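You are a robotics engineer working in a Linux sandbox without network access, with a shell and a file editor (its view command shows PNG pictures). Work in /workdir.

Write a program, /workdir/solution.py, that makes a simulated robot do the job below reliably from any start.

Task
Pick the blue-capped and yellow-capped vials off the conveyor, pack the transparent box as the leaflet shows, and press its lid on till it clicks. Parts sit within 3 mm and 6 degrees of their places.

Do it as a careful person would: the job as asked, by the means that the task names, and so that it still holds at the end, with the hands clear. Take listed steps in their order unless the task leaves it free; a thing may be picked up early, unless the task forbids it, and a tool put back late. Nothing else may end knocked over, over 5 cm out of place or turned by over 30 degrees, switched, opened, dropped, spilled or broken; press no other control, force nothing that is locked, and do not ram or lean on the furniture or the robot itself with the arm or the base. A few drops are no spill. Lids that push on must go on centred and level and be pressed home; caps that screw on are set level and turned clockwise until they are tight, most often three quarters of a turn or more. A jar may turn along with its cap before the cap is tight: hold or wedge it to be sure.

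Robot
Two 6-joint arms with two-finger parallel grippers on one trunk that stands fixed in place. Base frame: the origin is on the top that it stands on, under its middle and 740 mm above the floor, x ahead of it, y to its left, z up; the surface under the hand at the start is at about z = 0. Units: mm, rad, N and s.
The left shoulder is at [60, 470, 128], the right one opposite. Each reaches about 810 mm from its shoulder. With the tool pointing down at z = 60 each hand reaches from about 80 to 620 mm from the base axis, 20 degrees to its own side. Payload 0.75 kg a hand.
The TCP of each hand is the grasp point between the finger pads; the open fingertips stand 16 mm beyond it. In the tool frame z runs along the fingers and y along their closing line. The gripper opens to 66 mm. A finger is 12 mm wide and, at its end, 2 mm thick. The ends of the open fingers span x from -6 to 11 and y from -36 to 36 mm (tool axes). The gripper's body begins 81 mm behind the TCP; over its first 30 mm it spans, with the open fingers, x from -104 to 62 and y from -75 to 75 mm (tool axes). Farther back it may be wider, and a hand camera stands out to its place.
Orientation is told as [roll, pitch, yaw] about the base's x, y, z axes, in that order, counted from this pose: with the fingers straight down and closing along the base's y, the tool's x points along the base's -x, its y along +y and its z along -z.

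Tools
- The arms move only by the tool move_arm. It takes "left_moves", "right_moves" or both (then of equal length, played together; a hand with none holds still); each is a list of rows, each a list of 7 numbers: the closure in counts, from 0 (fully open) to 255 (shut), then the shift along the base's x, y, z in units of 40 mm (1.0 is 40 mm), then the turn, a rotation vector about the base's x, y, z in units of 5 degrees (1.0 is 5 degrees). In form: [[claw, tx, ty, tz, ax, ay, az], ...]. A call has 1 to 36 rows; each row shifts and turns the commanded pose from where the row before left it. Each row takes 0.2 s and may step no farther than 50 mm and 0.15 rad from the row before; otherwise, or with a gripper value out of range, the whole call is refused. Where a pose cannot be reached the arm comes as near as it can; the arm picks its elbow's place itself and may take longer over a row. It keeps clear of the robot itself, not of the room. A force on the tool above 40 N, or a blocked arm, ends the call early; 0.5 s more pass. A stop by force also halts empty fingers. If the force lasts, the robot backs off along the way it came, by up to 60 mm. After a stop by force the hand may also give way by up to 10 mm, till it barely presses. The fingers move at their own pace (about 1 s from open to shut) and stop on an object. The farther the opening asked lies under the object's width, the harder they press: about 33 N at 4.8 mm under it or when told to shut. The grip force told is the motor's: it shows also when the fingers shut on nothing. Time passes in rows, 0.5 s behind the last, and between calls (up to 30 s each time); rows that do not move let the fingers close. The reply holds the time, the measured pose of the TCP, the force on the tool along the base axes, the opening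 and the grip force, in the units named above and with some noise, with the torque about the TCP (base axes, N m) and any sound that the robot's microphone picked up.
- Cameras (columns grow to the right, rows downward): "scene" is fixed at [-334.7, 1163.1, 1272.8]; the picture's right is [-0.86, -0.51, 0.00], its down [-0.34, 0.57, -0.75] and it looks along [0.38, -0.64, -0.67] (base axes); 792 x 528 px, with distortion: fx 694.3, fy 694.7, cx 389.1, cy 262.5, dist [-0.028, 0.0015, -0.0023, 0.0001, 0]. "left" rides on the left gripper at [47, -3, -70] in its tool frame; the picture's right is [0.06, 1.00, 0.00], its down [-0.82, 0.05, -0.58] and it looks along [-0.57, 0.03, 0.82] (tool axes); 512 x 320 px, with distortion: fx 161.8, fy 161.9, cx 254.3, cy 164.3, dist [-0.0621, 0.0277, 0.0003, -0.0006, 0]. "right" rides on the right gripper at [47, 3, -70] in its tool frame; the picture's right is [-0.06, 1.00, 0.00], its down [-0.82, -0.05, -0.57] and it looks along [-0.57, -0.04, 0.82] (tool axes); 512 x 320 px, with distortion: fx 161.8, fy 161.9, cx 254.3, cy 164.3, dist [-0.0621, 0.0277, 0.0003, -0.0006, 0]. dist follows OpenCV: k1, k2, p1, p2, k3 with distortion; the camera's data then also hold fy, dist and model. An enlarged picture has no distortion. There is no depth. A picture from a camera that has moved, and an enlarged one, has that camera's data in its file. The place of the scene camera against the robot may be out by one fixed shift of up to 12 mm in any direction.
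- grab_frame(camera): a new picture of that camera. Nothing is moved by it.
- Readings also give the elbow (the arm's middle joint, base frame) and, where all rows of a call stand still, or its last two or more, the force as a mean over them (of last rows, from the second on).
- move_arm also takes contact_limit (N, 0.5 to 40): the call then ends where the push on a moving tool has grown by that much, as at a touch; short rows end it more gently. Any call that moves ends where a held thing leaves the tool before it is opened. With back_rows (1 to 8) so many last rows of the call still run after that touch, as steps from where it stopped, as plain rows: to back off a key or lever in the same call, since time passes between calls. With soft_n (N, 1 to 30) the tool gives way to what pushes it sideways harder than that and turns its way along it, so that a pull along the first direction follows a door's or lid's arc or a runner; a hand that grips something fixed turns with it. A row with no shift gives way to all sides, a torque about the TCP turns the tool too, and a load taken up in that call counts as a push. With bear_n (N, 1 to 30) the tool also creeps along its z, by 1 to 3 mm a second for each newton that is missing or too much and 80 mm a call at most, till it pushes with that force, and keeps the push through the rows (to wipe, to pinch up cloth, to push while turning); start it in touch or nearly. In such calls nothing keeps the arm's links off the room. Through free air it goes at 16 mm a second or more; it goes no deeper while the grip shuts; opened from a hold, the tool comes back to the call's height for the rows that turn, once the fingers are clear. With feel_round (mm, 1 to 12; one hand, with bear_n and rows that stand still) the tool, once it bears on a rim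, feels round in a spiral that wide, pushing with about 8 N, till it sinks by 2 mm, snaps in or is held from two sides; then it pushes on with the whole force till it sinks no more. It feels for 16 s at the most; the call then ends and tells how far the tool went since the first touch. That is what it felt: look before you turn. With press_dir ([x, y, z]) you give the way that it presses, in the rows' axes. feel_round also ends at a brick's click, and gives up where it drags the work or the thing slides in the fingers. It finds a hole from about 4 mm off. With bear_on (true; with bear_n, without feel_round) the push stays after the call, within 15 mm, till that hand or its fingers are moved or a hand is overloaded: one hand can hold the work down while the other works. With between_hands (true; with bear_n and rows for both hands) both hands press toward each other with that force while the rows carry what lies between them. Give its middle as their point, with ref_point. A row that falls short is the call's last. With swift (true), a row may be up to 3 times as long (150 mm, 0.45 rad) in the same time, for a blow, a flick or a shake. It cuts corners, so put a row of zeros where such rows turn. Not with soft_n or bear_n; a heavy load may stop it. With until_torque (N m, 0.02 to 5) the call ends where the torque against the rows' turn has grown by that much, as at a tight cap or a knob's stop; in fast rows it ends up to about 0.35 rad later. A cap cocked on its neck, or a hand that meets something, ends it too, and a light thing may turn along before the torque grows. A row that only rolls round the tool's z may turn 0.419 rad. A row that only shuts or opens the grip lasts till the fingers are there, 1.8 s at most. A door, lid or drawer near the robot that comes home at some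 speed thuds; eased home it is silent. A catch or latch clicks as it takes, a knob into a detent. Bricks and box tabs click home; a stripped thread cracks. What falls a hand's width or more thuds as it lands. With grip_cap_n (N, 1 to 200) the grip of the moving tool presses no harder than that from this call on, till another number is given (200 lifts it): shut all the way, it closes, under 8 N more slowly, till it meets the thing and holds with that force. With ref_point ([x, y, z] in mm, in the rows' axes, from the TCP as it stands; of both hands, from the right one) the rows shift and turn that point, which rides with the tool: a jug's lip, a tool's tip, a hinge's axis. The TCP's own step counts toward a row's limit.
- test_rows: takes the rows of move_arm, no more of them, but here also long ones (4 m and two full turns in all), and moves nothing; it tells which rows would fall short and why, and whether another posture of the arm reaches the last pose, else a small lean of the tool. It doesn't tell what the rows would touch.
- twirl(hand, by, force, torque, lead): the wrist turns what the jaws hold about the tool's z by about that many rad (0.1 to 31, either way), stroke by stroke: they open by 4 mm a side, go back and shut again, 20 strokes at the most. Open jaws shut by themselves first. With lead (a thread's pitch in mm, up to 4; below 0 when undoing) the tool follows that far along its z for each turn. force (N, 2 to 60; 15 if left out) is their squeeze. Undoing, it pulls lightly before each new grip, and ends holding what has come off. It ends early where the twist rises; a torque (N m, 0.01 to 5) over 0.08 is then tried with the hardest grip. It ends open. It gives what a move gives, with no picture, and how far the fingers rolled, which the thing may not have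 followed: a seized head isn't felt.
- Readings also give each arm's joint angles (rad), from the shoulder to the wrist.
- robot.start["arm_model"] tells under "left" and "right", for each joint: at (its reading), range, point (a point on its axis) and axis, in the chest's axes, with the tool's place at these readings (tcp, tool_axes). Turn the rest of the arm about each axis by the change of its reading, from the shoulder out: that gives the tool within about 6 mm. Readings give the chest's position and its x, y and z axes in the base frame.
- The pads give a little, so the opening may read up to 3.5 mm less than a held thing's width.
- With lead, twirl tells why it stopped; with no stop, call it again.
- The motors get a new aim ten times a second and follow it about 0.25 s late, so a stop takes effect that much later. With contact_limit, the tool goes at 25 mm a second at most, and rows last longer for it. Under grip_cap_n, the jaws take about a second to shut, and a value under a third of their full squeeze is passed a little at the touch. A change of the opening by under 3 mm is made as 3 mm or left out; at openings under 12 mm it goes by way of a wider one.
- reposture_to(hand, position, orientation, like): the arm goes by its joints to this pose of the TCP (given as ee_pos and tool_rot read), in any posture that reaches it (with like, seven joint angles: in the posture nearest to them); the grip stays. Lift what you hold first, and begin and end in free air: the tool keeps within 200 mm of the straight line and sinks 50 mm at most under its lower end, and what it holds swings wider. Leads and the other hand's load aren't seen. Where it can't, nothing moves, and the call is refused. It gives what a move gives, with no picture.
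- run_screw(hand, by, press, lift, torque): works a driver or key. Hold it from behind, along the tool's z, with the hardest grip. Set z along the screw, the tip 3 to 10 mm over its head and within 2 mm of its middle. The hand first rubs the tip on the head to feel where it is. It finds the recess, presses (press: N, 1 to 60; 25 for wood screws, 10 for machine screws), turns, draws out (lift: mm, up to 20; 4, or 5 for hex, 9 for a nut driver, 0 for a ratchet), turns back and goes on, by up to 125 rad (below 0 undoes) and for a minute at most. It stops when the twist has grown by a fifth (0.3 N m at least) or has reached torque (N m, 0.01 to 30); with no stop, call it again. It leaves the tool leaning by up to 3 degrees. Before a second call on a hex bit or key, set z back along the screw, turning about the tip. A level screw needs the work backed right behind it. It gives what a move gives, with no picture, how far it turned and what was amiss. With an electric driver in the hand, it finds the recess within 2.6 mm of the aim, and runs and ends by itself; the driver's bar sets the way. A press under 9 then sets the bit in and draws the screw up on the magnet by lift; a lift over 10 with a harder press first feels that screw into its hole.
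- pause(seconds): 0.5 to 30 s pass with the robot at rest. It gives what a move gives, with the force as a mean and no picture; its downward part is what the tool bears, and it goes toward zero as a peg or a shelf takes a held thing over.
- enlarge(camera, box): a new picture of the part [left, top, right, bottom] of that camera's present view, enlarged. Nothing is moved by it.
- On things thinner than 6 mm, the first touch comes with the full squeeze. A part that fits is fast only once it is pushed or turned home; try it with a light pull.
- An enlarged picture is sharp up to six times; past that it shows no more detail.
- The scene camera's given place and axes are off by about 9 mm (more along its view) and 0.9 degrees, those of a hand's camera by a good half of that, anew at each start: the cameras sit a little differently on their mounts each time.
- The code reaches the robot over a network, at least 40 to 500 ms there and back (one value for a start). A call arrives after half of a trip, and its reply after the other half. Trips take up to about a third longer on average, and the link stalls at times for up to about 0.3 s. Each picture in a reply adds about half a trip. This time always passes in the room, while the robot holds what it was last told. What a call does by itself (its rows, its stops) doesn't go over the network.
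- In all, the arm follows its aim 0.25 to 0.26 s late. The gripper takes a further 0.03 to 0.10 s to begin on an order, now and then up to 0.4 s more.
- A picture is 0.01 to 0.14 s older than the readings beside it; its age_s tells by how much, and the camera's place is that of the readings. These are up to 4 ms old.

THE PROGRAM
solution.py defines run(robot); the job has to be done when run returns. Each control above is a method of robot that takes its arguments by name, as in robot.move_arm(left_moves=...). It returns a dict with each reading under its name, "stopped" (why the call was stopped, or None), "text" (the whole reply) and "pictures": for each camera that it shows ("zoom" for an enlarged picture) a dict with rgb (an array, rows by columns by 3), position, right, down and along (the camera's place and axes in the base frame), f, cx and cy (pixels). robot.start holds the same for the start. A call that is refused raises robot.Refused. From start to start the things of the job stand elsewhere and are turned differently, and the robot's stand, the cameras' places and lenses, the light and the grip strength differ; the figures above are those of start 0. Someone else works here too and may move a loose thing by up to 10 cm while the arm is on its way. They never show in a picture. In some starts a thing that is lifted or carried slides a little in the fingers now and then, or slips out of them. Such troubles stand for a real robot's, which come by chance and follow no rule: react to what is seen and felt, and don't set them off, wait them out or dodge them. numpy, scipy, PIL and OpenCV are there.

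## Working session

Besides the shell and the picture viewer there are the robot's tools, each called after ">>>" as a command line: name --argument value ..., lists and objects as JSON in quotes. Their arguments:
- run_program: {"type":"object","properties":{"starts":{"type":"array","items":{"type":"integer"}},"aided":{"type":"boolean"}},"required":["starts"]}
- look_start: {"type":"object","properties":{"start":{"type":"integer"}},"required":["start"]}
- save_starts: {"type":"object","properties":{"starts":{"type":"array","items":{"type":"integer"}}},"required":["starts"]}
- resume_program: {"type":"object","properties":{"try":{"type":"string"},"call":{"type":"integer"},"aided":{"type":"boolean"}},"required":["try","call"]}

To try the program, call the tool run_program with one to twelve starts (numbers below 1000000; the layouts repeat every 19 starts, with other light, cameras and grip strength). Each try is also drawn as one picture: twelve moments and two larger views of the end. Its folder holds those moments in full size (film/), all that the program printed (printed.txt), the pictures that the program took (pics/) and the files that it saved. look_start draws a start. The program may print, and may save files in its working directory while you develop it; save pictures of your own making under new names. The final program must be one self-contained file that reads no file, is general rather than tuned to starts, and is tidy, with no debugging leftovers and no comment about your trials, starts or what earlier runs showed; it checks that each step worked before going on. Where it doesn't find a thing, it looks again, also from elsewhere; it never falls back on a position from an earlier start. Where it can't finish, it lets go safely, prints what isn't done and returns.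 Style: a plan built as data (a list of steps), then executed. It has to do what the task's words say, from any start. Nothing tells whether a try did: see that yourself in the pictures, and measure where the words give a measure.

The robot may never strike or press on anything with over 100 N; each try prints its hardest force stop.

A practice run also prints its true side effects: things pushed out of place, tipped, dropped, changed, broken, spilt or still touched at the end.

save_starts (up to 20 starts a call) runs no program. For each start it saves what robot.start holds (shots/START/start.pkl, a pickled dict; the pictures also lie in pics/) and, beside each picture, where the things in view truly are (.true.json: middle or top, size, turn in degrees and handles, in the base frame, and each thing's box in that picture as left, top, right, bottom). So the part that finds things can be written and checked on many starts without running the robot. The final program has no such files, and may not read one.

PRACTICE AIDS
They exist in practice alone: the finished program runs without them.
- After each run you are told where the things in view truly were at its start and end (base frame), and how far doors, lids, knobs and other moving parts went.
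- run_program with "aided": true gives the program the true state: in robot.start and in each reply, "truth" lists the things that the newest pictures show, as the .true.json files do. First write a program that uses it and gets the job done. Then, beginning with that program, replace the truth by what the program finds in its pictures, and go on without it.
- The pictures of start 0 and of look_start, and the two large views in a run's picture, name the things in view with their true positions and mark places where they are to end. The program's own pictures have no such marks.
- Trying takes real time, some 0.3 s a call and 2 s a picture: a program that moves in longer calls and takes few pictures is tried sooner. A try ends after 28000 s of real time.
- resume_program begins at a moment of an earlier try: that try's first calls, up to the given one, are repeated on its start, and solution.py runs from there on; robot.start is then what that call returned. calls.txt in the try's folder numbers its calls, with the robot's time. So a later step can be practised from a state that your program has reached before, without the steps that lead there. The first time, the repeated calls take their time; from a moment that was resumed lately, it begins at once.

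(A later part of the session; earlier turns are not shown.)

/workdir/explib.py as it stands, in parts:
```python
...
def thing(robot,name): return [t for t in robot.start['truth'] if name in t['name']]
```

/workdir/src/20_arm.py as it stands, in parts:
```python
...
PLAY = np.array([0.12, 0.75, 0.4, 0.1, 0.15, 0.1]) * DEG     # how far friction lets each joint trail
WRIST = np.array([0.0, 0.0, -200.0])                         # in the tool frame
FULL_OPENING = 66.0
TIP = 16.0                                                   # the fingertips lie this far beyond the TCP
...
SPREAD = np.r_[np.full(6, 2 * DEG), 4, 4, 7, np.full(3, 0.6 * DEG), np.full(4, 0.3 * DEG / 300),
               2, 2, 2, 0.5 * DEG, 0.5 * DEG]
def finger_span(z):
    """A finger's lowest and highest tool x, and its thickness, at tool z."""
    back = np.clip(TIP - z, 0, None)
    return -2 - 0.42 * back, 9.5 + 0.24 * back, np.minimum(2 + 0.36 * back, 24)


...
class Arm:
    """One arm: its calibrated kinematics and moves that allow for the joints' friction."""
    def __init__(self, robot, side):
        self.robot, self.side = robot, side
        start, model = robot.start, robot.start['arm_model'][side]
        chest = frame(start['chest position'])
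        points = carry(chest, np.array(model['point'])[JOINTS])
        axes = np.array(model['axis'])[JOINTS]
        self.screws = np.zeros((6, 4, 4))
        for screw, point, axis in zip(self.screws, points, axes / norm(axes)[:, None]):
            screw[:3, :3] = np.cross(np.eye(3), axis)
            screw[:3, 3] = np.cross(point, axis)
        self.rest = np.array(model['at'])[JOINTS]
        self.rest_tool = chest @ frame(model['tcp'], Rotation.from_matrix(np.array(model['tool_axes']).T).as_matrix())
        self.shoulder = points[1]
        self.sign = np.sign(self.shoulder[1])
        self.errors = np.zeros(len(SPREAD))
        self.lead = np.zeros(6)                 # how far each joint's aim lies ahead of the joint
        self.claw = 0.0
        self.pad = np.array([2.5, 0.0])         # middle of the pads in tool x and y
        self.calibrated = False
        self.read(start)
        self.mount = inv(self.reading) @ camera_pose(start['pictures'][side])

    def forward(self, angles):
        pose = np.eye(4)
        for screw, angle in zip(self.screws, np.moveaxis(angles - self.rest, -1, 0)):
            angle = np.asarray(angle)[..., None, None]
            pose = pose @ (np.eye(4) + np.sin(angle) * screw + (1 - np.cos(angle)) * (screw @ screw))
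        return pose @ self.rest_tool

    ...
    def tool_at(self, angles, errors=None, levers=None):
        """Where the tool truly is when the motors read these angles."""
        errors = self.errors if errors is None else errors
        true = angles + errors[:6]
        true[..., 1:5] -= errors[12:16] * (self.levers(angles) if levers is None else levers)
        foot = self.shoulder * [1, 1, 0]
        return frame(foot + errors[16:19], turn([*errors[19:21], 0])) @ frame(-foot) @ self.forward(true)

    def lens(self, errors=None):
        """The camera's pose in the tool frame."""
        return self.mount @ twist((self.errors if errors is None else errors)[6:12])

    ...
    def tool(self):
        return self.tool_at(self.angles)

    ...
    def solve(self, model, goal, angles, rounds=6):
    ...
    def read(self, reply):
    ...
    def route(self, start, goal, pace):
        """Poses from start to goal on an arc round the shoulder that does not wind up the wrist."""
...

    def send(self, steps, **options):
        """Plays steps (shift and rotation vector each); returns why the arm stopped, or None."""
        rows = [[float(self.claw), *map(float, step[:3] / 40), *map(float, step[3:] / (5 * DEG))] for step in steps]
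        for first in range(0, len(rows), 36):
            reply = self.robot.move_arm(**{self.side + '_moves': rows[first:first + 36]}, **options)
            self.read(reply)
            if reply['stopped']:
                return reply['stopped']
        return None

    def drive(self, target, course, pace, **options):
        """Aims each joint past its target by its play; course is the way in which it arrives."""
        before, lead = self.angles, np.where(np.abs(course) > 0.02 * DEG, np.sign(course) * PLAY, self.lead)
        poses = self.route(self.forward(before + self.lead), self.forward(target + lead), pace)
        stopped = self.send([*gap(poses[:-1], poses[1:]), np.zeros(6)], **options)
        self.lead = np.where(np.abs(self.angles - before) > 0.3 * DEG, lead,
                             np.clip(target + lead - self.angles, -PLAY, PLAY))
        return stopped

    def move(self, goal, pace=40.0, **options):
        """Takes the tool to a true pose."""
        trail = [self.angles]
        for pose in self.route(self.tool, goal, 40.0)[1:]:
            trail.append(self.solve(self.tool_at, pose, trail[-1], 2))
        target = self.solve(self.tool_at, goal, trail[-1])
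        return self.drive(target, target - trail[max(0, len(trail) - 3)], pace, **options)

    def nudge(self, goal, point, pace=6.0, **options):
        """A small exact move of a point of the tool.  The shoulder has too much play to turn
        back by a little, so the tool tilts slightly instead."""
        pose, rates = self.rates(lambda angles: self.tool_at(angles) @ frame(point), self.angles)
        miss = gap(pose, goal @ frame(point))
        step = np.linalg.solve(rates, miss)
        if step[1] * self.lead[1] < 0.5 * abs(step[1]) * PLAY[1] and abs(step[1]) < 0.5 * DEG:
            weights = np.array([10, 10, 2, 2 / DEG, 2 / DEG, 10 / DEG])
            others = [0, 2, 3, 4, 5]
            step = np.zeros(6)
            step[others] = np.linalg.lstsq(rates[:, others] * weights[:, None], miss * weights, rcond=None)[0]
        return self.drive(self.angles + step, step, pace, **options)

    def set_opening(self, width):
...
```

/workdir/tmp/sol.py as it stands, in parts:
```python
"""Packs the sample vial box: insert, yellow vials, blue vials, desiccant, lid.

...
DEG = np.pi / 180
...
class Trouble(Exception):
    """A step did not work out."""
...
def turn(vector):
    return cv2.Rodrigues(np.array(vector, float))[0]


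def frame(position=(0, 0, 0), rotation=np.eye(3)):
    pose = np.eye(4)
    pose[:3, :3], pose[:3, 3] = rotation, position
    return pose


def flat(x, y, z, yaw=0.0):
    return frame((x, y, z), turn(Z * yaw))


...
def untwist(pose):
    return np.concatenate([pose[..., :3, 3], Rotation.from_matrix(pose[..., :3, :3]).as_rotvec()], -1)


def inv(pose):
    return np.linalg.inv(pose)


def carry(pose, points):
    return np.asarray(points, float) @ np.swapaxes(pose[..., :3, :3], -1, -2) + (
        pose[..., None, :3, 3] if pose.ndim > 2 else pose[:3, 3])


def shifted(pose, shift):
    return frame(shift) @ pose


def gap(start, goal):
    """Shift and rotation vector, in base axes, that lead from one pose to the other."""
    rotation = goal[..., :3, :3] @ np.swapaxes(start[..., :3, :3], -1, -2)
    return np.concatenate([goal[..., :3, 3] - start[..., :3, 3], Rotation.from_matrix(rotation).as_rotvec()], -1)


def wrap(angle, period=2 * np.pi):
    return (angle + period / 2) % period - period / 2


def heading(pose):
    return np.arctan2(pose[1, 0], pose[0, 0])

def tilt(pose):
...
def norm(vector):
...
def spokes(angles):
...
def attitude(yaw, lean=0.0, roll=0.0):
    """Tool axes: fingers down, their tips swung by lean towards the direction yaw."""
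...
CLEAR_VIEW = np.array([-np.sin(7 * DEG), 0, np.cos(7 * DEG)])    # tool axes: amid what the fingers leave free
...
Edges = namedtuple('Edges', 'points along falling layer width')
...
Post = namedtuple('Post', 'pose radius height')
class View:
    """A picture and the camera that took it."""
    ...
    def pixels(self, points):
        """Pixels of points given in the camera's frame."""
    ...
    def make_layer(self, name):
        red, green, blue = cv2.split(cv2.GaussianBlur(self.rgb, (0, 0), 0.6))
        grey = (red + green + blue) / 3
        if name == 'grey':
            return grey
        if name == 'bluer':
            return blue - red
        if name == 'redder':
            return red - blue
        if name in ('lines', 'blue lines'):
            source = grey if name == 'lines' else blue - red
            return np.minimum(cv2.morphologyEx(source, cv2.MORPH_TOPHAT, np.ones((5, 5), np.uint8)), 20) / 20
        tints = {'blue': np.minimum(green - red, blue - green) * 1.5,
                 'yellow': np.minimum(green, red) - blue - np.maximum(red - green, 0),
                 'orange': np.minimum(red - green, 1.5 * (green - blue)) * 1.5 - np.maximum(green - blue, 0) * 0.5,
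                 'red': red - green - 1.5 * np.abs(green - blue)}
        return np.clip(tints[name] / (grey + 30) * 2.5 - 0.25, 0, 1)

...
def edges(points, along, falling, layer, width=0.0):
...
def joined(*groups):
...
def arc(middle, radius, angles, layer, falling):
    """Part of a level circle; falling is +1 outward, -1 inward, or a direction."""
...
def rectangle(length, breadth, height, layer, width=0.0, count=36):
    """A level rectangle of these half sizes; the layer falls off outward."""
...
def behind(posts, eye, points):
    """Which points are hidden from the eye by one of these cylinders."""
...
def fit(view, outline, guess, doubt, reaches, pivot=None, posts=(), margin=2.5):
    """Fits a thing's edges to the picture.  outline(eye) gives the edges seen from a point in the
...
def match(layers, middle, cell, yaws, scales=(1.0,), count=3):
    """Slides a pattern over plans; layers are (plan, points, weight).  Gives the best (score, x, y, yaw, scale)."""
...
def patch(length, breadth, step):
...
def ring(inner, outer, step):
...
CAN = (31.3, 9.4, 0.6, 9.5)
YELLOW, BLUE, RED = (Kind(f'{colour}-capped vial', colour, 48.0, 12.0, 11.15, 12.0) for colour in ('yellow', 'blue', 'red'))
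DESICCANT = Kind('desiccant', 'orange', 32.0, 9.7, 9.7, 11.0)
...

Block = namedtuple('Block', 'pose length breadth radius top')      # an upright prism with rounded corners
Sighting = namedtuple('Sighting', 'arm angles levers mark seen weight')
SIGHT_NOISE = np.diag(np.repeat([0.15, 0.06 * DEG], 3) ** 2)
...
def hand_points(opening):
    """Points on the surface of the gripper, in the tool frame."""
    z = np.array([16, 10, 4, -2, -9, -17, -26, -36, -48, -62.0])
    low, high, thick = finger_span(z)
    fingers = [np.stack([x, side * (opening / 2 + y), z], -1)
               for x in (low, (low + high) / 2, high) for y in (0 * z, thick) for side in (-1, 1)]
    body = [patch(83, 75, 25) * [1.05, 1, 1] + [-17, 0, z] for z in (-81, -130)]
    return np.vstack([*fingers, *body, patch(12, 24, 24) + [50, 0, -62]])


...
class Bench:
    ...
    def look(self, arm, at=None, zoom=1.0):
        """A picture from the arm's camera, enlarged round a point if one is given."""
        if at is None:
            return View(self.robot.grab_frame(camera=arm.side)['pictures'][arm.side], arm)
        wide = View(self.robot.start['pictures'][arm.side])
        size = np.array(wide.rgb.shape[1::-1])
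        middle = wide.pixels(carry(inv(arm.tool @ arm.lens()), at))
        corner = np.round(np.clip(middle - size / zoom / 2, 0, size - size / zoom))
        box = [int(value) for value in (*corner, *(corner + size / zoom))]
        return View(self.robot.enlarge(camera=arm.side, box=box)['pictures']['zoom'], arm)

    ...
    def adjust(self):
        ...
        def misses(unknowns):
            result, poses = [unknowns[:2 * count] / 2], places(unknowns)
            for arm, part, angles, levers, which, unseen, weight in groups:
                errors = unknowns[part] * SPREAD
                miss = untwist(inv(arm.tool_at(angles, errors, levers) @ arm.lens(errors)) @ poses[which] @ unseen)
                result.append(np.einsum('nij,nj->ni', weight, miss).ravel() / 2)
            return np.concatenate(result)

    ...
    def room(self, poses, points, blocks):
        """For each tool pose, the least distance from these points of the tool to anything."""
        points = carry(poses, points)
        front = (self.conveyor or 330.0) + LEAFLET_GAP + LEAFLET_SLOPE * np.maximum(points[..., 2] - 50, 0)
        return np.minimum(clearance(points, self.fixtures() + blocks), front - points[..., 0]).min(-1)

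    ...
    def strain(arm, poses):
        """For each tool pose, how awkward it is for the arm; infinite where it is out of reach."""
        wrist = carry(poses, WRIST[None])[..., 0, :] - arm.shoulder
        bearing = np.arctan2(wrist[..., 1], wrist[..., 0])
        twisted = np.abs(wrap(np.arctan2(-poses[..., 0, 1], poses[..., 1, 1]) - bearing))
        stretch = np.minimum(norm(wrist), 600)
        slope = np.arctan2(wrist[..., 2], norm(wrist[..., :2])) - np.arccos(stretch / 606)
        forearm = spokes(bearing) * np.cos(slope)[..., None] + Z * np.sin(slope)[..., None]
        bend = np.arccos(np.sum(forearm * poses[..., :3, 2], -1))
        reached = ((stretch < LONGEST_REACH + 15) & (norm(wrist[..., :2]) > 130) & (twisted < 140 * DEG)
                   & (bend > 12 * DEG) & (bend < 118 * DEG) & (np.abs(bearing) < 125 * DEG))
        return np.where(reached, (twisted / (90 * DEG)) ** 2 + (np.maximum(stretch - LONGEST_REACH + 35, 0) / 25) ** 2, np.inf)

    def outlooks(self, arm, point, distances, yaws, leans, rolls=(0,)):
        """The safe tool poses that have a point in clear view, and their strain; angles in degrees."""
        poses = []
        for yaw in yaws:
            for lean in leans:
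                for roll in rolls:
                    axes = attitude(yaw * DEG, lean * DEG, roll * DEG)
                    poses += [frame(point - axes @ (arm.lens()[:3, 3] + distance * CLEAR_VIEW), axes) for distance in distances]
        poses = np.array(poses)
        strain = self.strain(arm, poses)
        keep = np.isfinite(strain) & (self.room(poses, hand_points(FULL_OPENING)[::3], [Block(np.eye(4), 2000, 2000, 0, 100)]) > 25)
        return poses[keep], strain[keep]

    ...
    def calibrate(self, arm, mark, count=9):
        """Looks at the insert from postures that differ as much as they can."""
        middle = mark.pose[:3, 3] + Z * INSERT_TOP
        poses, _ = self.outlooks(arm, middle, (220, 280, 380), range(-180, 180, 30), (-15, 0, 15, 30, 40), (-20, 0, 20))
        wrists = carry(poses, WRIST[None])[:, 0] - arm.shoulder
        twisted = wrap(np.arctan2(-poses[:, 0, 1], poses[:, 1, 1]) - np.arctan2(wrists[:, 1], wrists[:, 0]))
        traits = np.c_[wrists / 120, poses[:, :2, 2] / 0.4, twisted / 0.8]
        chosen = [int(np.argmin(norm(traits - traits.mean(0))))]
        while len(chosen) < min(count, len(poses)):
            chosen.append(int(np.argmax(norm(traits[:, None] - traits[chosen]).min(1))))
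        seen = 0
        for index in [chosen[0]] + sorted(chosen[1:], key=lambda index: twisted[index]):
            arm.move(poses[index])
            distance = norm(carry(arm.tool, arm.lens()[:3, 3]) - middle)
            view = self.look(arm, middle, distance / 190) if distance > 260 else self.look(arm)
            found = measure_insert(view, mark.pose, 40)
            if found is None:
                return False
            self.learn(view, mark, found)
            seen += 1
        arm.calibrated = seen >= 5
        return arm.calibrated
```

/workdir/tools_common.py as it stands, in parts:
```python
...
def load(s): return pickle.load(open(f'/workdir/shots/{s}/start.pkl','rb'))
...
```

View /workdir/tmp/v.png

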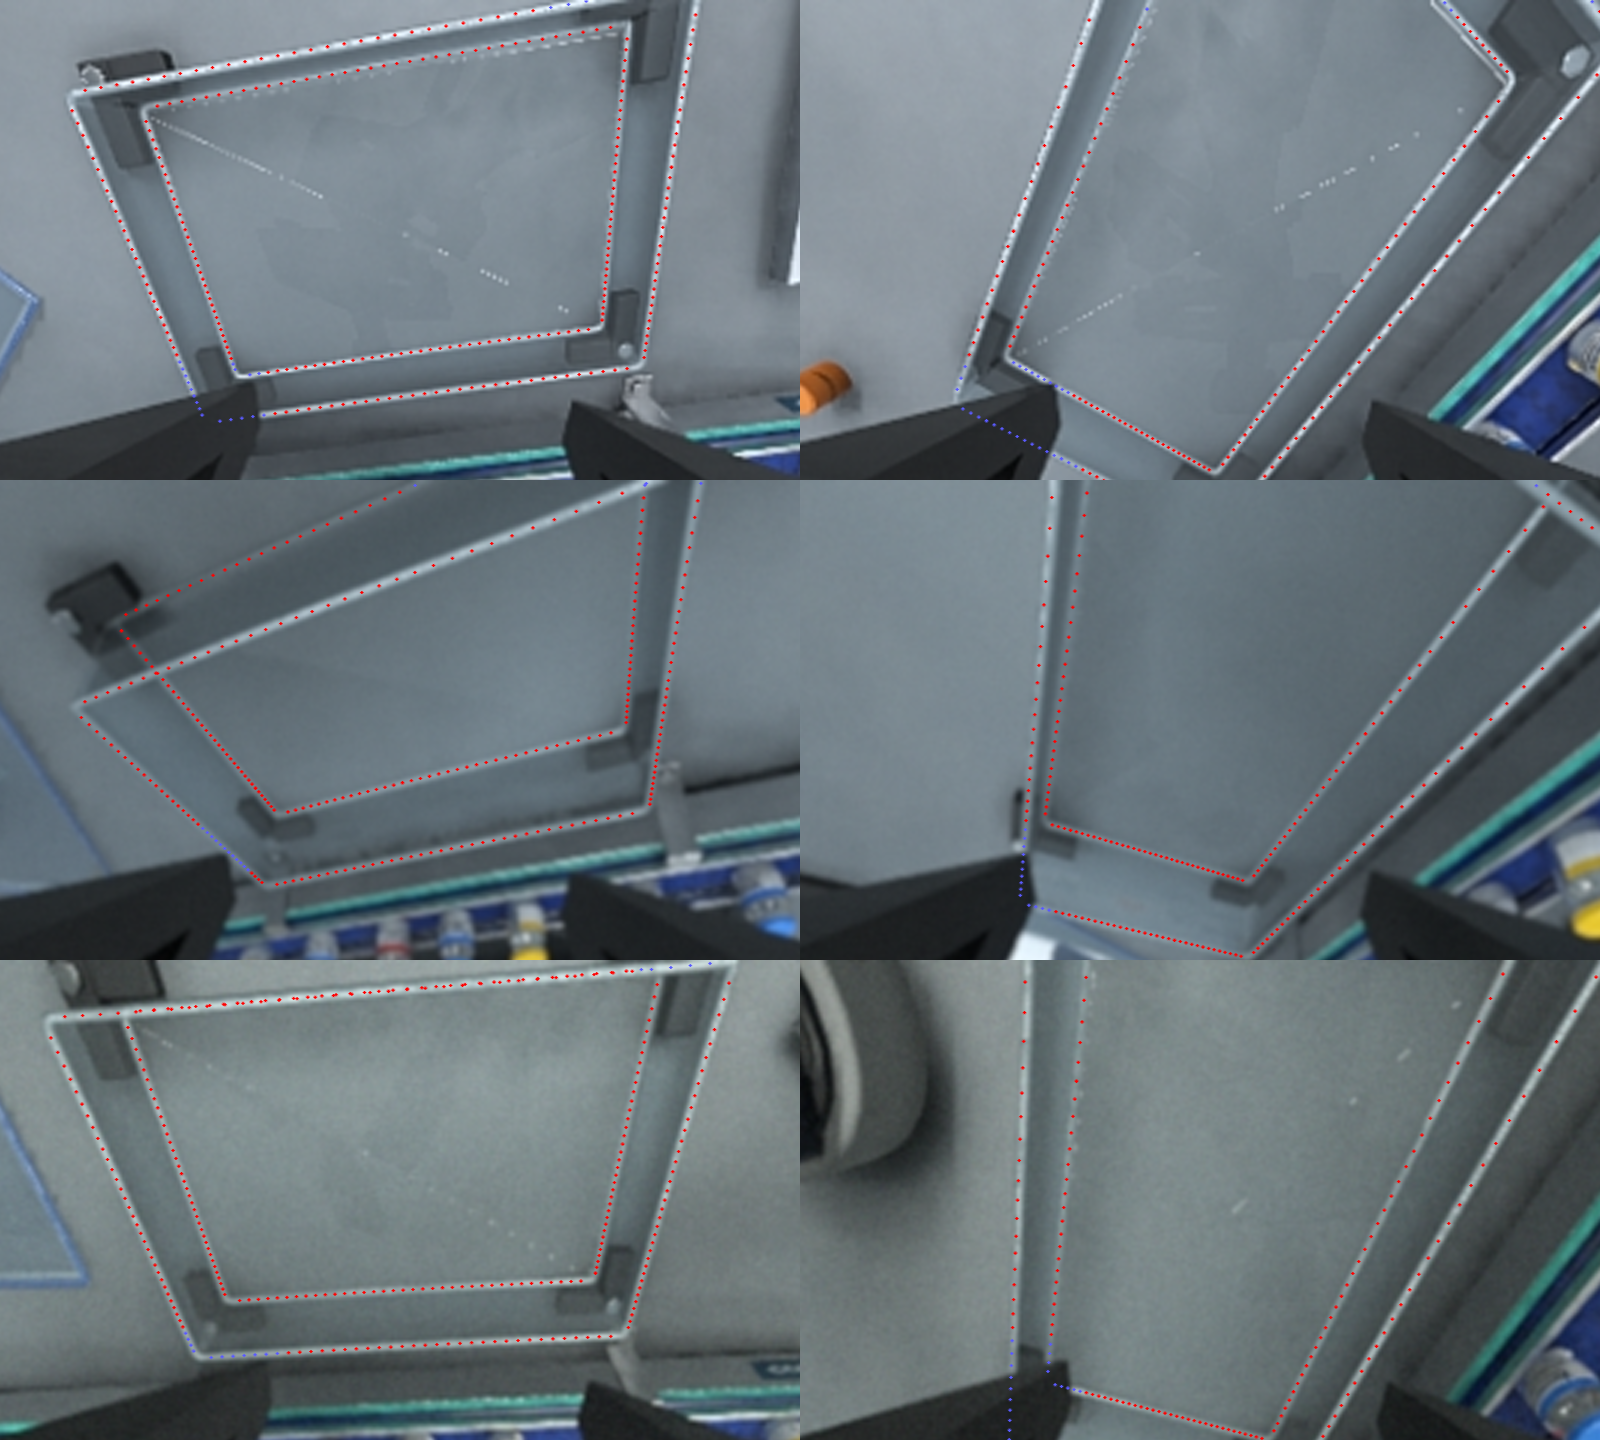

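```bash
cd /workdir && cp -r src old/src_0730 && python3 - <<'E'
import re
s=open('src/20_arm.py').read()
i=s.index('    def send(self')
s=s[:i]+'''    def send(self, steps, **options):
        """Plays steps (shift and rotation vector each); returns why the arm stopped, or None."""
        rows = [[self.claw, *map(float, step[:3] / 40), *map(float, step[3:] / (5 * DEG))] for step in steps]
        for first in range(0, len(rows), 36):
            reply = self.robot.move_arm(**{self.side + '_moves': rows[first:first + 36]}, **options)
            self.read(reply)
            if reply['stopped']:
                return reply['stopped']
        return None

    def follow(self, trail, touching=False):
        """Takes the joints through these angles, aiming each past them by its play."""
        aims, lead, resting = [self.angles + self.lead], np.clip(self.lead, -PLAY, PLAY), self.angles
        for angles in trail:
            moving = np.abs(angles - resting) > 0.02 * DEG
            lead = np.where(moving, np.sign(angles - resting) * PLAY, lead)
            if len(aims) == 1:
                aims.append(resting + lead)
            aims.append(angles + lead)
            resting = np.where(moving, angles, resting)
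        poses, before, steps = self.forward(np.array(aims)), self.angles, []
        for step in gap(poses[:-1], poses[1:]):
            count = int(max(norm(step[:3]) / 48, norm(step[3:]) / 0.145)) + 1
            steps += [step / count] * count
        stopped = self.send([*steps, np.zeros(6)])
        if stopped:
            self.lead = np.zeros(6)
            raise Trouble(f'the {self.side} arm was {stopped.split(";")[0]}')
        self.lead = aims[-1] - self.angles
        if not touching:
            self.lead = np.where(np.abs(self.angles - before) > 0.3 * DEG, lead, np.clip(self.lead, -PLAY, PLAY))

    def move(self, *goals, pace=36.0, touching=False):
        """Takes the tool through these true poses."""
        trail, start = [self.angles], self.tool
        for goal in goals:
            for pose in self.route(start, goal, pace)[1:]:
                trail.append(self.solve(self.tool_at, pose, trail[-1], 3))
            trail.append(trail[-1])
            start = goal
        self.follow(trail[1:-1], touching)

    def nudge(self, goal, point, pace=4.0, touching=False):
        """A small exact move of a point of the tool.  The shoulder has too much play to turn
        back by a little, so the tool tilts slightly instead."""
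        pose, rates = self.rates(lambda angles: self.tool_at(angles) @ frame(point), self.angles)
        miss = gap(pose, goal @ frame(point))
        step = np.linalg.solve(rates, miss)
        if step[1] * self.lead[1] < 0.5 * abs(step[1]) * PLAY[1] and abs(step[1]) < 0.5 * DEG:
            weights = np.array([10, 10, 2, 2 / DEG, 2 / DEG, 10 / DEG])
            others = [0, 2, 3, 4, 5]
            step = np.zeros(6)
            step[others] = np.linalg.lstsq(rates[:, others] * weights[:, None], miss * weights, rcond=None)[0]
        count = int(max(norm(miss[:3]) / pace, norm(miss[3:]) / (2 * DEG))) + 1
        self.follow(self.angles + np.linspace(0, 1, count + 1)[1:, None] * step, touching)

    def set_opening(self, width):
        """Sets the opening that the next move will ask for."""
        self.claw = float(np.clip(255 * (1 - width / FULL_OPENING), 0, 255))

    def grip(self, width):
        """Opens or shuts the fingers and waits till they rest."""
        self.set_opening(width)
        for _ in range(4):
            before = self.width
            self.send(np.zeros((3, 6)))
            if abs(self.width - width) < 0.6 or abs(self.width - before) < 0.3:
                break

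    @property
    def pinch(self):
        """The frame between the pads, in the tool frame."""
        return frame((*self.pad, TIP - 7))

    def grasp(self, height, yaw, lean):
        """The tool pose astride an upright axis at the origin, with the fingertips down to this height."""
        axes = attitude(yaw, lean)
        corners = np.array([[x, self.pad[1], TIP] for x in finger_span(TIP)[:2]]) - self.pinch[:3, 3]
        return frame(Z * (height - (corners @ axes[2]).min()), axes) @ inv(self.pinch)
'''
s=s.replace("        self.calibrated = False\n","        self.calibrated = False\n        self.load = None                        # the thing in the fingers, with its pose in the tool frame\n")
open('src/20_arm.py','w').write(s)
E
cat > src/40_parts.py <<'E'


# ---------------------------------------------------------------- the parts: their shapes and how they are found

Block = namedtuple('Block', 'pose length breadth radius top')      # an upright prism with rounded corners
ROUND = np.linspace(0, 2 * np.pi, 24, endpoint=False)
BELT = 50.0                                                        # height of the conveyor


def level(pose):
    return flat(*pose[:3, 3], heading(pose))


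def pick_out(outline, keep):
    return Edges(*(field[keep] for field in outline))


class Part:
    """A sort of thing.  Its frame lies amid its foot; lengths and breadths are half sizes."""
    yaws = ROUND                # the tool's yaws, from the part's length, at which it can be gripped
    turns = (0.0, np.pi)        # the turns that leave it the same
    doubt = (8, 8, 3, 1, 1, 3)  # how well spot() places it, in mm and degrees
    least = 60                  # so many points of its outline must be found

    def locate(self, view, middle, reach, floor=0.0, posts=()):
        """Good fits of such parts round a point, best first."""
        fits = []
        for guess in self.spot(view, middle, reach, floor):
            scale = view.focal[0] / norm(view.pose[:3, 3] - guess[:3, 3])
            fits.append(fit(view, self.outline, guess, self.doubt, [max(3, 6 * scale), max(3, 3 * scale), 2, 2], guess, posts))
        return sorted((found for found in fits if self.trusts(found)), key=lambda found: -found.count)

    def trusts(self, found):
        return found.share > 0.7 and found.count >= self.least


class Insert(Part):
    name, length, breadth, slab, height = 'insert', 111.45, 66.4, 19.0, 38.0
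    width, tips, sink = 30.0, (22.0,), 58.0     # what is gripped, how low the fingertips go, how deep it is seated
    holes = np.array([[along, across, 0.0] for across in (0, -41, 41) for along in (-86, -45, 45, 86)])
    hull = rectangle(length, breadth, 0, '', count=12).points

    def outline(self, eye):
        top = joined(*(arc(hole + Z * self.slab, 12.87, ROUND, 'grey', -1) for hole in self.holes),
                     rectangle(self.length, self.breadth, self.slab, 'grey'))
        hidden = behind([Post(np.eye(4), self.width / 2 + 1, self.height + 1)], eye, top.points)
        return joined(pick_out(top, ~hidden), arc(Z * self.height, 10.6, ROUND, 'grey', -1))

    def blocks(self, pose):
        return [Block(level(pose), self.length, self.breadth, 0, pose[2, 3] + self.slab),
                Block(level(pose), 0, 0, self.width / 2, pose[2, 3] + self.height)]

    def spot(self, view, middle, reach, floor, yaws=np.arange(0, 180, 6) * DEG):
        """Likely poses: a bright slab with dark holes."""
        plan, shown = view.plan('grey', middle, reach + 130, floor + self.slab, 4.0)
        plan = np.log(np.clip(plan, 60, 255)) * shown
        plan -= cv2.GaussianBlur(plan, (0, 0), 4) / (cv2.GaussianBlur(np.float32(shown), (0, 0), 4) + 1e-3)
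        plan = np.clip(plan, -0.15, 0.15) / 0.15 * shown
        slab = patch(108, 64, 4)
        nearest = norm(slab[:, None] - self.holes).min(1)
        layers = [(plan, slab[nearest < 10], -1.0), (plan, slab[(nearest > 15) & (nearest < 24)], 1.0)]
        eye = view.pose[:3, 3]
        return [frame(eye + (np.array([x, y, floor + self.slab]) - eye) / scale - Z * self.slab, turn(Z * yaw))
                for score, x, y, yaw, scale in match(layers, middle, 4.0, yaws, (0.92, 1.0, 1.08)) if score > 0.35]

    def locate(self, view, middle, reach, floor=0.0, posts=()):
        """As for any part, but it also works with a camera that is not yet calibrated."""
        scale = view.focal[0] / norm(view.pose[:3, 3] - (*middle[:2], floor))
        fits = [fit(view, self.outline, guess, (15, 5), [10 * scale, 6 * scale, 3, 2, 2], guess, posts)
                for guess in self.spot(view, middle, reach, floor)]
        return sorted((found for found in fits if found.share > 0.85 and found.count > 120 and tilt(found.pose) < 12 * DEG),
                      key=lambda found: -found.count)


class Box(Part):
    name, length, breadth, floor, height = 'box', 116.0, 71.0, 4.0, 62.0
    rim, foot = (114.5, 69.5, 62.0), (112.8, 67.9, 4.4)            # the bright lines along its edges

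    def outline(self, eye):
        foot = rectangle(*self.foot, 'grey', 2.5)
        return joined(rectangle(*self.rim, 'grey', 3.0), pick_out(foot, np.sum((eye - foot.points) * foot.falling, 1) < -10))

    def blocks(self, pose):
        return [Block(level(pose) @ frame(out * side * (far - 1.5)), *size, 0, self.height) for side in (-1, 1)
                for out, far, size in ((X, self.length, (1.5, self.breadth)), (Y, self.breadth, (self.length, 1.5)))]

    def spot(self, view, middle, reach, floor):
        """Likely poses: two bright rectangles, one above the other, between four black corner blocks."""
        rim, foot = (np.multiply(*view.plan('lines', middle, reach + 150, size[2], 3.0)) for size in (self.rim, self.foot))
        grey, shown = view.plan('grey', middle, reach + 150, 8.0, 3.0)
        dark = np.clip(1 - grey / np.median(grey[shown]), -0.1, 0.4) / 0.4 * shown if shown.any() else 0 * grey
        corners = np.vstack([(points + place) * [i, j, 0] for i in (-1, 1) for j in (-1, 1)
                             for points, place in ((patch(3, 12, 3), (124, 62, 0)), (patch(9, 3, 3), (104, 79, 0)))])
        sides = rectangle(124, 79, 0, '').points
        layers = [(rim, rectangle(*self.rim, '').points, 1.0), (foot, rectangle(*self.foot, '').points, 1.0),
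                  (foot, patch(100, 55, 5), -1.0), (dark, corners, 0.7),
                  (dark, sides[(np.abs(sides[:, 0]) < 80) | (np.abs(sides[:, 1]) < 35)], -0.7)]
        return [flat(x, y, floor, yaw) for _, x, y, yaw, _ in match(layers, middle, 3.0, np.arange(0, 180, 2) * DEG)]


class Lid(Part):
    name, length, breadth, plate, height = 'lid', 116.0, 71.0, 11.0, 31.0
    width, tips, sink = 14.0, (14.0,), 8.0
    yaws = ROUND[[0, 12]]
    rim, handle = (114.3, 69.3, 7.8), (27.3, 6.55, 29.7)           # the blue line round it, and its blue bar
    hull = rectangle(length, breadth, 0, '', count=12).points

    def outline(self, eye):
        top, foot = (rectangle(*self.handle[:2], height, 'bluer', count=14) for height in (self.handle[2], self.plate))
        facing = np.sum((eye - top.points) * top.falling, 1) > 0
        return joined(rectangle(*self.rim, 'bluer', 2.5), pick_out(top, ~facing), pick_out(foot, facing))

    def blocks(self, pose):
        return [Block(level(pose), self.length, self.breadth, 0, pose[2, 3] + self.plate),
                Block(level(pose), *self.handle[:2], 0, pose[2, 3] + self.height)]

    def spot(self, view, middle, reach, floor):
        """Likely poses: a blue bar in the middle of a blue rectangle."""
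        bar = np.multiply(*view.plan('blue', middle, reach + 140, floor + self.height - 3, 3.0))
        rim = np.multiply(*view.plan('blue lines', middle, reach + 140, floor + self.rim[2], 3.0))
        layers = [(bar, patch(21, 3, 3), 1.0), (bar, ring(45, 60, 3), -2.0),
                  (rim, rectangle(*self.rim, '').points, 1.5), (rim, ring(40, 60, 3), -1.5)]
        return [flat(x, y, floor, yaw) for score, x, y, yaw, _ in match(layers, middle, 3.0, np.arange(0, 180, 2) * DEG)
                if score > 0.6]


class Round(Part):
    """A small cylinder with a coloured top."""
    turns = ROUND
    doubt = (4, 4, 2, 0.7, 0.7, 0.01)
    least = 30

    def __init__(self, name, colour):
        self.name, self.colour = name, colour
        self.layer = 'bluer' if colour == 'blue' else 'redder'
        self.hull = self.width / 2 * spokes(ROUND[::3])

    def sides(self, eye):
        """The angles round the axis that face the eye, those that do not, and the two between them."""
        towards = np.arctan2(eye[1], eye[0])
        half = np.arccos(min(1.0, self.width / 2 / (norm(eye[:2]) + 1e-9)))
        angles = np.linspace(-np.pi, np.pi, 72, endpoint=False)
        return (towards + angles[np.abs(angles) < half - 0.1], towards + angles[np.abs(angles) >= half],
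                [towards - half, towards + half] if half > 0 else [])

    def blocks(self, pose):
        return [Block(level(pose), 0, 0, self.width / 2, pose[2, 3] + self.height)]

    def spot(self, view, middle, reach, floor):
        """Likely places: discs of its colour at the height of its top."""
        plan = np.multiply(*view.plan(self.colour, middle, reach + 25, floor + self.height - 1, 2.0))
        layers = [(plan, ring(0, self.width / 2 - 2.5, 2), 1.0), (plan, ring(16, 20, 2), -0.7)]
        return [flat(x, y, floor) for score, x, y, _, _ in match(layers, middle, 2.0, [0.0], count=12)
                if score > 0.4 and np.abs(np.subtract((x, y), middle[:2])).max() <= reach]


class Vial(Round):
    height, width, tips, sink = 48.0, 24.0, (30.0, 33.0, 36.0), 19.0
    shape = (47.6, 11.05, 43.4, 11.15, 28.0, 22.0, 12.15)

    def outline(self, eye):
        near, far, _ = self.sides(eye)
        p = self.shape
        band = joined(arc(Z * p[4], p[6], near, self.layer, Z), arc(Z * p[5], p[6], near, self.layer, -Z))
        hidden = behind([Post(frame(Z * 39), p[3] + 1.5, 9)], eye, band.points)
        return joined(arc(Z * p[0], p[1], far, self.layer, 1), arc(Z * p[2], p[3], near, self.layer, 1), pick_out(band, ~hidden))


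class Canister(Round):
    height, width, tips, sink = 32.0, 19.4, (21.5,), 19.0
    shape = (31.3, 9.4, 0.6, 9.5)

    def outline(self, eye):
        near, far, between = self.sides(eye)
        p = self.shape
        flanks = [edges(self.width / 2 * out + np.linspace(3, 29, 14)[:, None] * Z, Z, out, self.layer) for out in spokes(between)]
        return joined(arc(Z * p[0], p[1], far, self.layer, 1), arc(Z * p[2], p[3], near, self.layer, 1), *flanks)


INSERT, BOX, LID, DESICCANT = Insert(), Box(), Lid(), Canister('desiccant', 'orange')
YELLOW, BLUE, RED = VIALS = [Vial(f'{colour}-capped vial', colour) for colour in ('yellow', 'blue', 'red')]


@dataclass(eq=False)
class Thing:
    kind: Part
    pose: np.ndarray

    @property
    def place(self):
        return self.pose[:3, 3]
E
cat > src/50_bench.py <<'E'


# ---------------------------------------------------------------- the bench: what is where, and the calibration

Sighting = namedtuple('Sighting', 'arm angles levers mark seen weight')
SIGHT_NOISE = np.diag(np.repeat([0.15, 0.06 * DEG], 3) ** 2)
LONGEST_REACH = 565.0                                              # shoulder to wrist
LEAFLET_GAP, LEAFLET_SLOPE = 122.0, 0.49                           # the leaflet's stand, behind the conveyor
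CLEAR = 15.0                                                       # room that is kept on the way


def hand_points(opening):
    """Points on the surface of the gripper, in the tool frame."""
    z = np.array([16, 10, 4, -2, -9, -17, -26, -36, -48, -62.0])
    low, high, thick = finger_span(z)
    fingers = [np.stack([x, side * (opening / 2 + y), z], -1)
               for x in (low, (low + high) / 2, high) for y in (0 * z, thick) for side in (-1, 1)]
    body = [patch(83, 75, 25) * [1.05, 1, 1] + [-17, 0, z] for z in (-81, -130)]
    return np.vstack([*fingers, *body, patch(12, 24, 24) + [50, 0, -62]])


def clearance(points, blocks):
    """The distance from each point to the nearest block, where that is small."""
    least = np.full(points.shape[:-1], 60.0)
    for pose, length, breadth, radius, top in blocks:
        close = points[..., 2] < top + 60
        near = points[close]
        beyond = np.abs((near[:, :2] - pose[:2, 3]) @ pose[:2, :2]) - (length, breadth)
        side = norm(np.maximum(beyond, 0)) + np.minimum(beyond.max(-1), 0) - radius
        over = near[:, 2] - top
        least[close] = np.minimum(least[close], np.where((side > 0) & (over > 0), np.hypot(side, over), np.maximum(side, over)))
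    return least


def strain(arm, poses):
    """For each tool pose, how awkward it is for the arm; infinite where it is out of reach."""
    wrist = carry(poses, WRIST[None])[..., 0, :] - arm.shoulder
    bearing = np.arctan2(wrist[..., 1], wrist[..., 0])
    twisted = np.abs(wrap(np.arctan2(-poses[..., 0, 1], poses[..., 1, 1]) - bearing))
    stretch = np.minimum(norm(wrist), 600)
    slope = np.arctan2(wrist[..., 2], norm(wrist[..., :2])) - np.arccos(stretch / 606)
    forearm = spokes(bearing) * np.cos(slope)[..., None] + Z * np.sin(slope)[..., None]
    bend = np.arccos(np.sum(forearm * poses[..., :3, 2], -1))
    reached = ((stretch < LONGEST_REACH + 15) & (norm(wrist[..., :2]) > 130) & (twisted < 140 * DEG)
               & (bend > 12 * DEG) & (bend < 118 * DEG) & (np.abs(bearing) < 125 * DEG))
    return np.where(reached, (twisted / (90 * DEG)) ** 2 + (np.maximum(stretch - LONGEST_REACH + 35, 0) / 25) ** 2, np.inf)


class Calibration:
    """Sightings of marks, which are things of known shape that lie level, and the arms' errors that explain them."""

    def __init__(self, arms):
        self.arms, self.sightings = arms, []

    def learn(self, view, mark, found):
        """Adds a fit of a mark; returns by how much, at worst, this arm's sightings then disagree."""
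        pose = min((found.pose @ flat(0, 0, 0, turned) for turned in mark.kind.turns),
                   key=lambda pose: abs(wrap(heading(pose) - heading(mark.pose))))
        found = fit(view, mark.kind.outline, pose, (20, 6), [2])
        weight = np.linalg.cholesky(np.linalg.inv(found.covariance + SIGHT_NOISE)).T
        self.sightings.append(Sighting(view.arm, view.angles, view.arm.levers(view.angles), mark,
                                       inv(view.pose) @ found.pose, weight))
        self.adjust()
        return max(norm(s.mark.place - (s.arm.tool_at(s.angles) @ s.arm.lens() @ s.seen)[:3, 3])
                   for s in self.sightings if s.mark is mark and s.arm is view.arm)

    def forget(self, arm):
        self.sightings = [sighting for sighting in self.sightings if sighting.arm is not arm]
        arm.errors, arm.calibrated = np.zeros(len(SPREAD)), False

    def adjust(self):
        marks = list(dict.fromkeys(sighting.mark for sighting in self.sightings))
        count, groups = len(SPREAD), []
        for index, arm in enumerate(self.arms):
            own = [(s.angles, s.levers, marks.index(s.mark), inv(s.seen), s.weight) for s in self.sightings if s.arm is arm]
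            if own:
                groups.append((arm, slice(index * count, (index + 1) * count), *map(np.array, zip(*own))))

        def places(unknowns):
            return np.array([flat(x, y, mark.pose[2, 3], yaw / 100)
                             for mark, (x, y, yaw) in zip(marks, unknowns[2 * count:].reshape(-1, 3))])

        def misses(unknowns):
            result, poses = [unknowns[:2 * count] / 2], places(unknowns)
            for arm, part, angles, levers, which, unseen, weight in groups:
                errors = unknowns[part] * SPREAD
                miss = untwist(inv(arm.tool_at(angles, errors, levers) @ arm.lens(errors)) @ poses[which] @ unseen)
                result.append(np.einsum('nij,nj->ni', weight, miss).ravel() / 2)
            return np.concatenate(result)

        start = np.concatenate([arm.errors / SPREAD for arm in self.arms]
                               + [[*mark.place[:2], heading(mark.pose) * 100] for mark in marks])
        best = start + least_squares(lambda change: misses(start + change), 0 * start, method='lm', max_nfev=8 * len(start)).x
        for arm, part, *_ in groups:
            arm.errors = best[part] * SPREAD
        for mark, pose in zip(marks, places(best)):
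            mark.pose = pose


class Bench:
    """Both arms, all that has been seen, and the ways between it."""

    def __init__(self, robot):
        self.robot = robot
        self.arms = Arm(robot, 'left'), Arm(robot, 'right')
        self.calibration = Calibration(self.arms)
        self.things = []
        self.conveyor = None                    # x of its middle line
        self.parked = set()

    def nearest(self, point):
        return min(self.arms, key=lambda arm: norm(arm.shoulder - point))

    def look(self, arm, at=None, zoom=1.0):
        """A picture from the arm's camera, enlarged round a point if one is given."""
        if at is None or zoom < 1.2:
            return View(self.robot.grab_frame(camera=arm.side)['pictures'][arm.side], arm)
        wide = View(self.robot.start['pictures'][arm.side])
        size = np.array(wide.rgb.shape[1::-1])
        middle = wide.pixels(carry(inv(arm.tool @ arm.lens()), at))
        corner = np.round(np.clip(middle - size / zoom / 2, 0, size - size / zoom))
        box = [int(value) for value in (*corner, *(corner + size / zoom))]
        return View(self.robot.enlarge(camera=arm.side, box=box)['pictures']['zoom'], arm)

    def overview(self):
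        return View(self.robot.grab_frame(camera='scene')['pictures']['scene'])

    def obstacles(self, but=None):
        blocks = [Block(np.eye(4), 2000, 2000, 0, 0), Block(np.eye(4), 0, 0, 55, 900)]
        for arm in self.arms:
            blocks += [Block(frame(arm.shoulder), 0, 0, 120, 22), Block(frame(arm.shoulder), 0, 0, 65, 190)]
        if self.conveyor is not None:
            blocks.append(Block(flat(self.conveyor, 0, 0), 36, 800, 0, 66))
        return blocks + [block for thing in self.things if thing is not but for block in thing.kind.blocks(thing.pose)]

    def skyline(self):
        """The obstacles, and whatever may stand unseen on the table or the conveyor."""
        vials = BELT + Vial.height
        if self.conveyor is None or not any(thing.kind is BOX for thing in self.things):
            return self.obstacles() + [Block(np.eye(4), 2000, 2000, 0, vials + 15)]
        return self.obstacles() + [Block(np.eye(4), 2000, 2000, 0, Vial.height), Block(flat(self.conveyor, 0, 0), 30, 800, 0, vials)]

    def room(self, poses, points, blocks):
        """For each tool pose, the least distance from these points of the tool to anything."""
        points = carry(poses, points)
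        front = (self.conveyor or 330.0) + LEAFLET_GAP + LEAFLET_SLOPE * np.maximum(points[..., 2] - 50, 0)
        return np.minimum(clearance(points, blocks), front - points[..., 0]).min(-1)

    @staticmethod
    def bulk(arm):
        """Points on the hand and on what it holds, in the tool frame."""
        points = hand_points(max(arm.width, FULL_OPENING * (1 - arm.claw / 255)))
        return points if arm.load is None else np.vstack([points, carry(arm.load.pose, arm.load.kind.hull)])

    def lifted(self, arm, pose, least=0.0):
        """The lowest pose straight above this one from which the hand is free to go."""
        poses = np.array([shifted(pose, Z * lift) for lift in least + np.arange(0, 200, 6)])
        room = self.room(poses, self.bulk(arm), self.skyline())
        return poses[np.argmax(np.minimum(room, CLEAR + 4))]

    def rise(self, arm):
        clear = self.lifted(arm, arm.tool)
        if clear[2, 3] > arm.tool[2, 3] + 1:
            arm.move(shifted(clear, Z * 3), pace=14.0)

    def go(self, arm, goal, descent=0.0):
        """Takes the tool up, across and down to a pose, with the other arm out of the way."""
        for other in self.arms:
            if other is not arm and other not in self.parked:
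                self.park(other)
        self.parked.discard(arm)
        self.travel(arm, goal, descent)

    def travel(self, arm, goal, descent=0.0):
        self.rise(arm)
        start, end, points, blocks = arm.tool, self.lifted(arm, goal, descent), self.bulk(arm), self.skyline()
        ways = [[shifted(start, Z * up), shifted(end, Z * down)] for up, down in ((0, 0), (30, 0), (0, 30), (50, 50))]
        for x, y in ((240, 200), (200, 330), (280, 120), (280, 330)):
            for z in (20, 70):
                spot = (x, arm.sign * y, max(start[2, 3], end[2, 3]) + z)
                ways += [[start, frame(spot, axes), end] for axes in (end[:3, :3], start[:3, :3], attitude(arm.bearing(spot), 10 * DEG))]
        best, most = None, 5.0
        for way in ways:
            stops = [start, *way]
            poses = np.concatenate([arm.route(first, second, 20.0)[1:] for first, second in zip(stops, stops[1:])])
            room = self.room(poses, points, blocks).min()
            if room > most and np.isfinite(strain(arm, poses[1:-1])).all() + (len(poses) < 6):
                best, most = way, room
                if room > CLEAR - 3:
                    break
        if best is None:
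            raise Trouble(f'the {arm.side} arm has no clear way')
        stops = [pose for pose in best if pose is not start and norm(gap(start, pose)) > 1e-3]
        if stops:
            arm.move(*stops, pace=36.0 if arm.load is None else 28.0)
        if best[-1][2, 3] > goal[2, 3] + 0.5:
            arm.move(goal, pace=10.0)

    def park(self, arm):
        spot = arm.shoulder * [1, 1, 0] + [210, -arm.sign * 20, 270]
        self.travel(arm, frame(spot, attitude(arm.bearing(spot))))
        self.parked.add(arm)

    def outlooks(self, arm, point, distances, yaws, leans, rolls=(0,)):
        """The safe tool poses that have a point in clear view, and their strain; angles in degrees."""
        poses = []
        for yaw in yaws:
            for lean in leans:
                for roll in rolls:
                    axes = attitude(yaw * DEG, lean * DEG, roll * DEG)
                    poses += [frame(point - axes @ (arm.lens()[:3, 3] + distance * CLEAR_VIEW), axes) for distance in distances]
        poses = np.array(poses)
        poses = poses[np.isfinite(strain(arm, poses))]
        poses = poses[self.room(poses, hand_points(FULL_OPENING)[::3], self.skyline()) > CLEAR + 10]
        return poses, strain(arm, poses)

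    def survey(self, arm, point, distance, yaw=None, zoom=1.0):
        """A picture of a point from as straight above, and as near this distance and yaw, as the arm can get."""
        for farther in (1, 1.25, 1.6, 2):
            poses, cost = self.outlooks(arm, point, [distance * farther], range(-180, 180, 15), range(-10, 61, 10))
            if len(poses):
                cost = cost + (np.arccos(-poses[:, 2, 2]) / (25 * DEG)) ** 2
                if yaw is not None:
                    cost = cost + (wrap(np.arctan2(-poses[:, 0, 1], poses[:, 1, 1]) - yaw) / (20 * DEG)) ** 2
                arm.set_opening(FULL_OPENING)
                self.go(arm, poses[np.argmin(cost)])
                return self.look(arm, point, zoom * farther)
        raise Trouble(f'the {arm.side} arm cannot look there')

    def calibrate(self, arm, mark, count=9):
        """Looks at the insert from postures that differ as much as they can."""
        middle = mark.place + Z * INSERT.slab
        poses, _ = self.outlooks(arm, middle, (220, 280, 380), range(-180, 180, 30), (-15, 0, 15, 30, 40), (-20, 0, 20))
        wrists = carry(poses, WRIST[None])[:, 0] - arm.shoulder
        twisted = wrap(np.arctan2(-poses[:, 0, 1], poses[:, 1, 1]) - np.arctan2(wrists[:, 1], wrists[:, 0]))
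        traits = np.c_[wrists / 120, poses[:, :2, 2] / 0.4, twisted / 0.8]
        chosen = [int(np.argmin(norm(traits - traits.mean(0))))]
        while len(chosen) < min(count, len(poses)):
            chosen.append(int(np.argmax(norm(traits[:, None] - traits[chosen]).min(1))))
        self.calibration.forget(arm)
        arm.set_opening(FULL_OPENING)
        seen = 0
        for index in [chosen[0]] + sorted(chosen[1:], key=lambda index: twisted[index]):
            self.go(arm, poses[index])
            view = self.look(arm, middle, norm(carry(arm.tool, arm.lens()[:3, 3]) - middle) / 220)
            for found in INSERT.locate(view, mark.place, 40, mark.place[2])[:1]:
                if self.calibration.learn(view, mark, found) > 4:
                    raise Trouble('the insert has moved during the calibration')
                seen += 1
        if seen < 6:
            raise Trouble('too few good views of the insert')
        arm.calibrated = True
E
```

```text
(no output)
```

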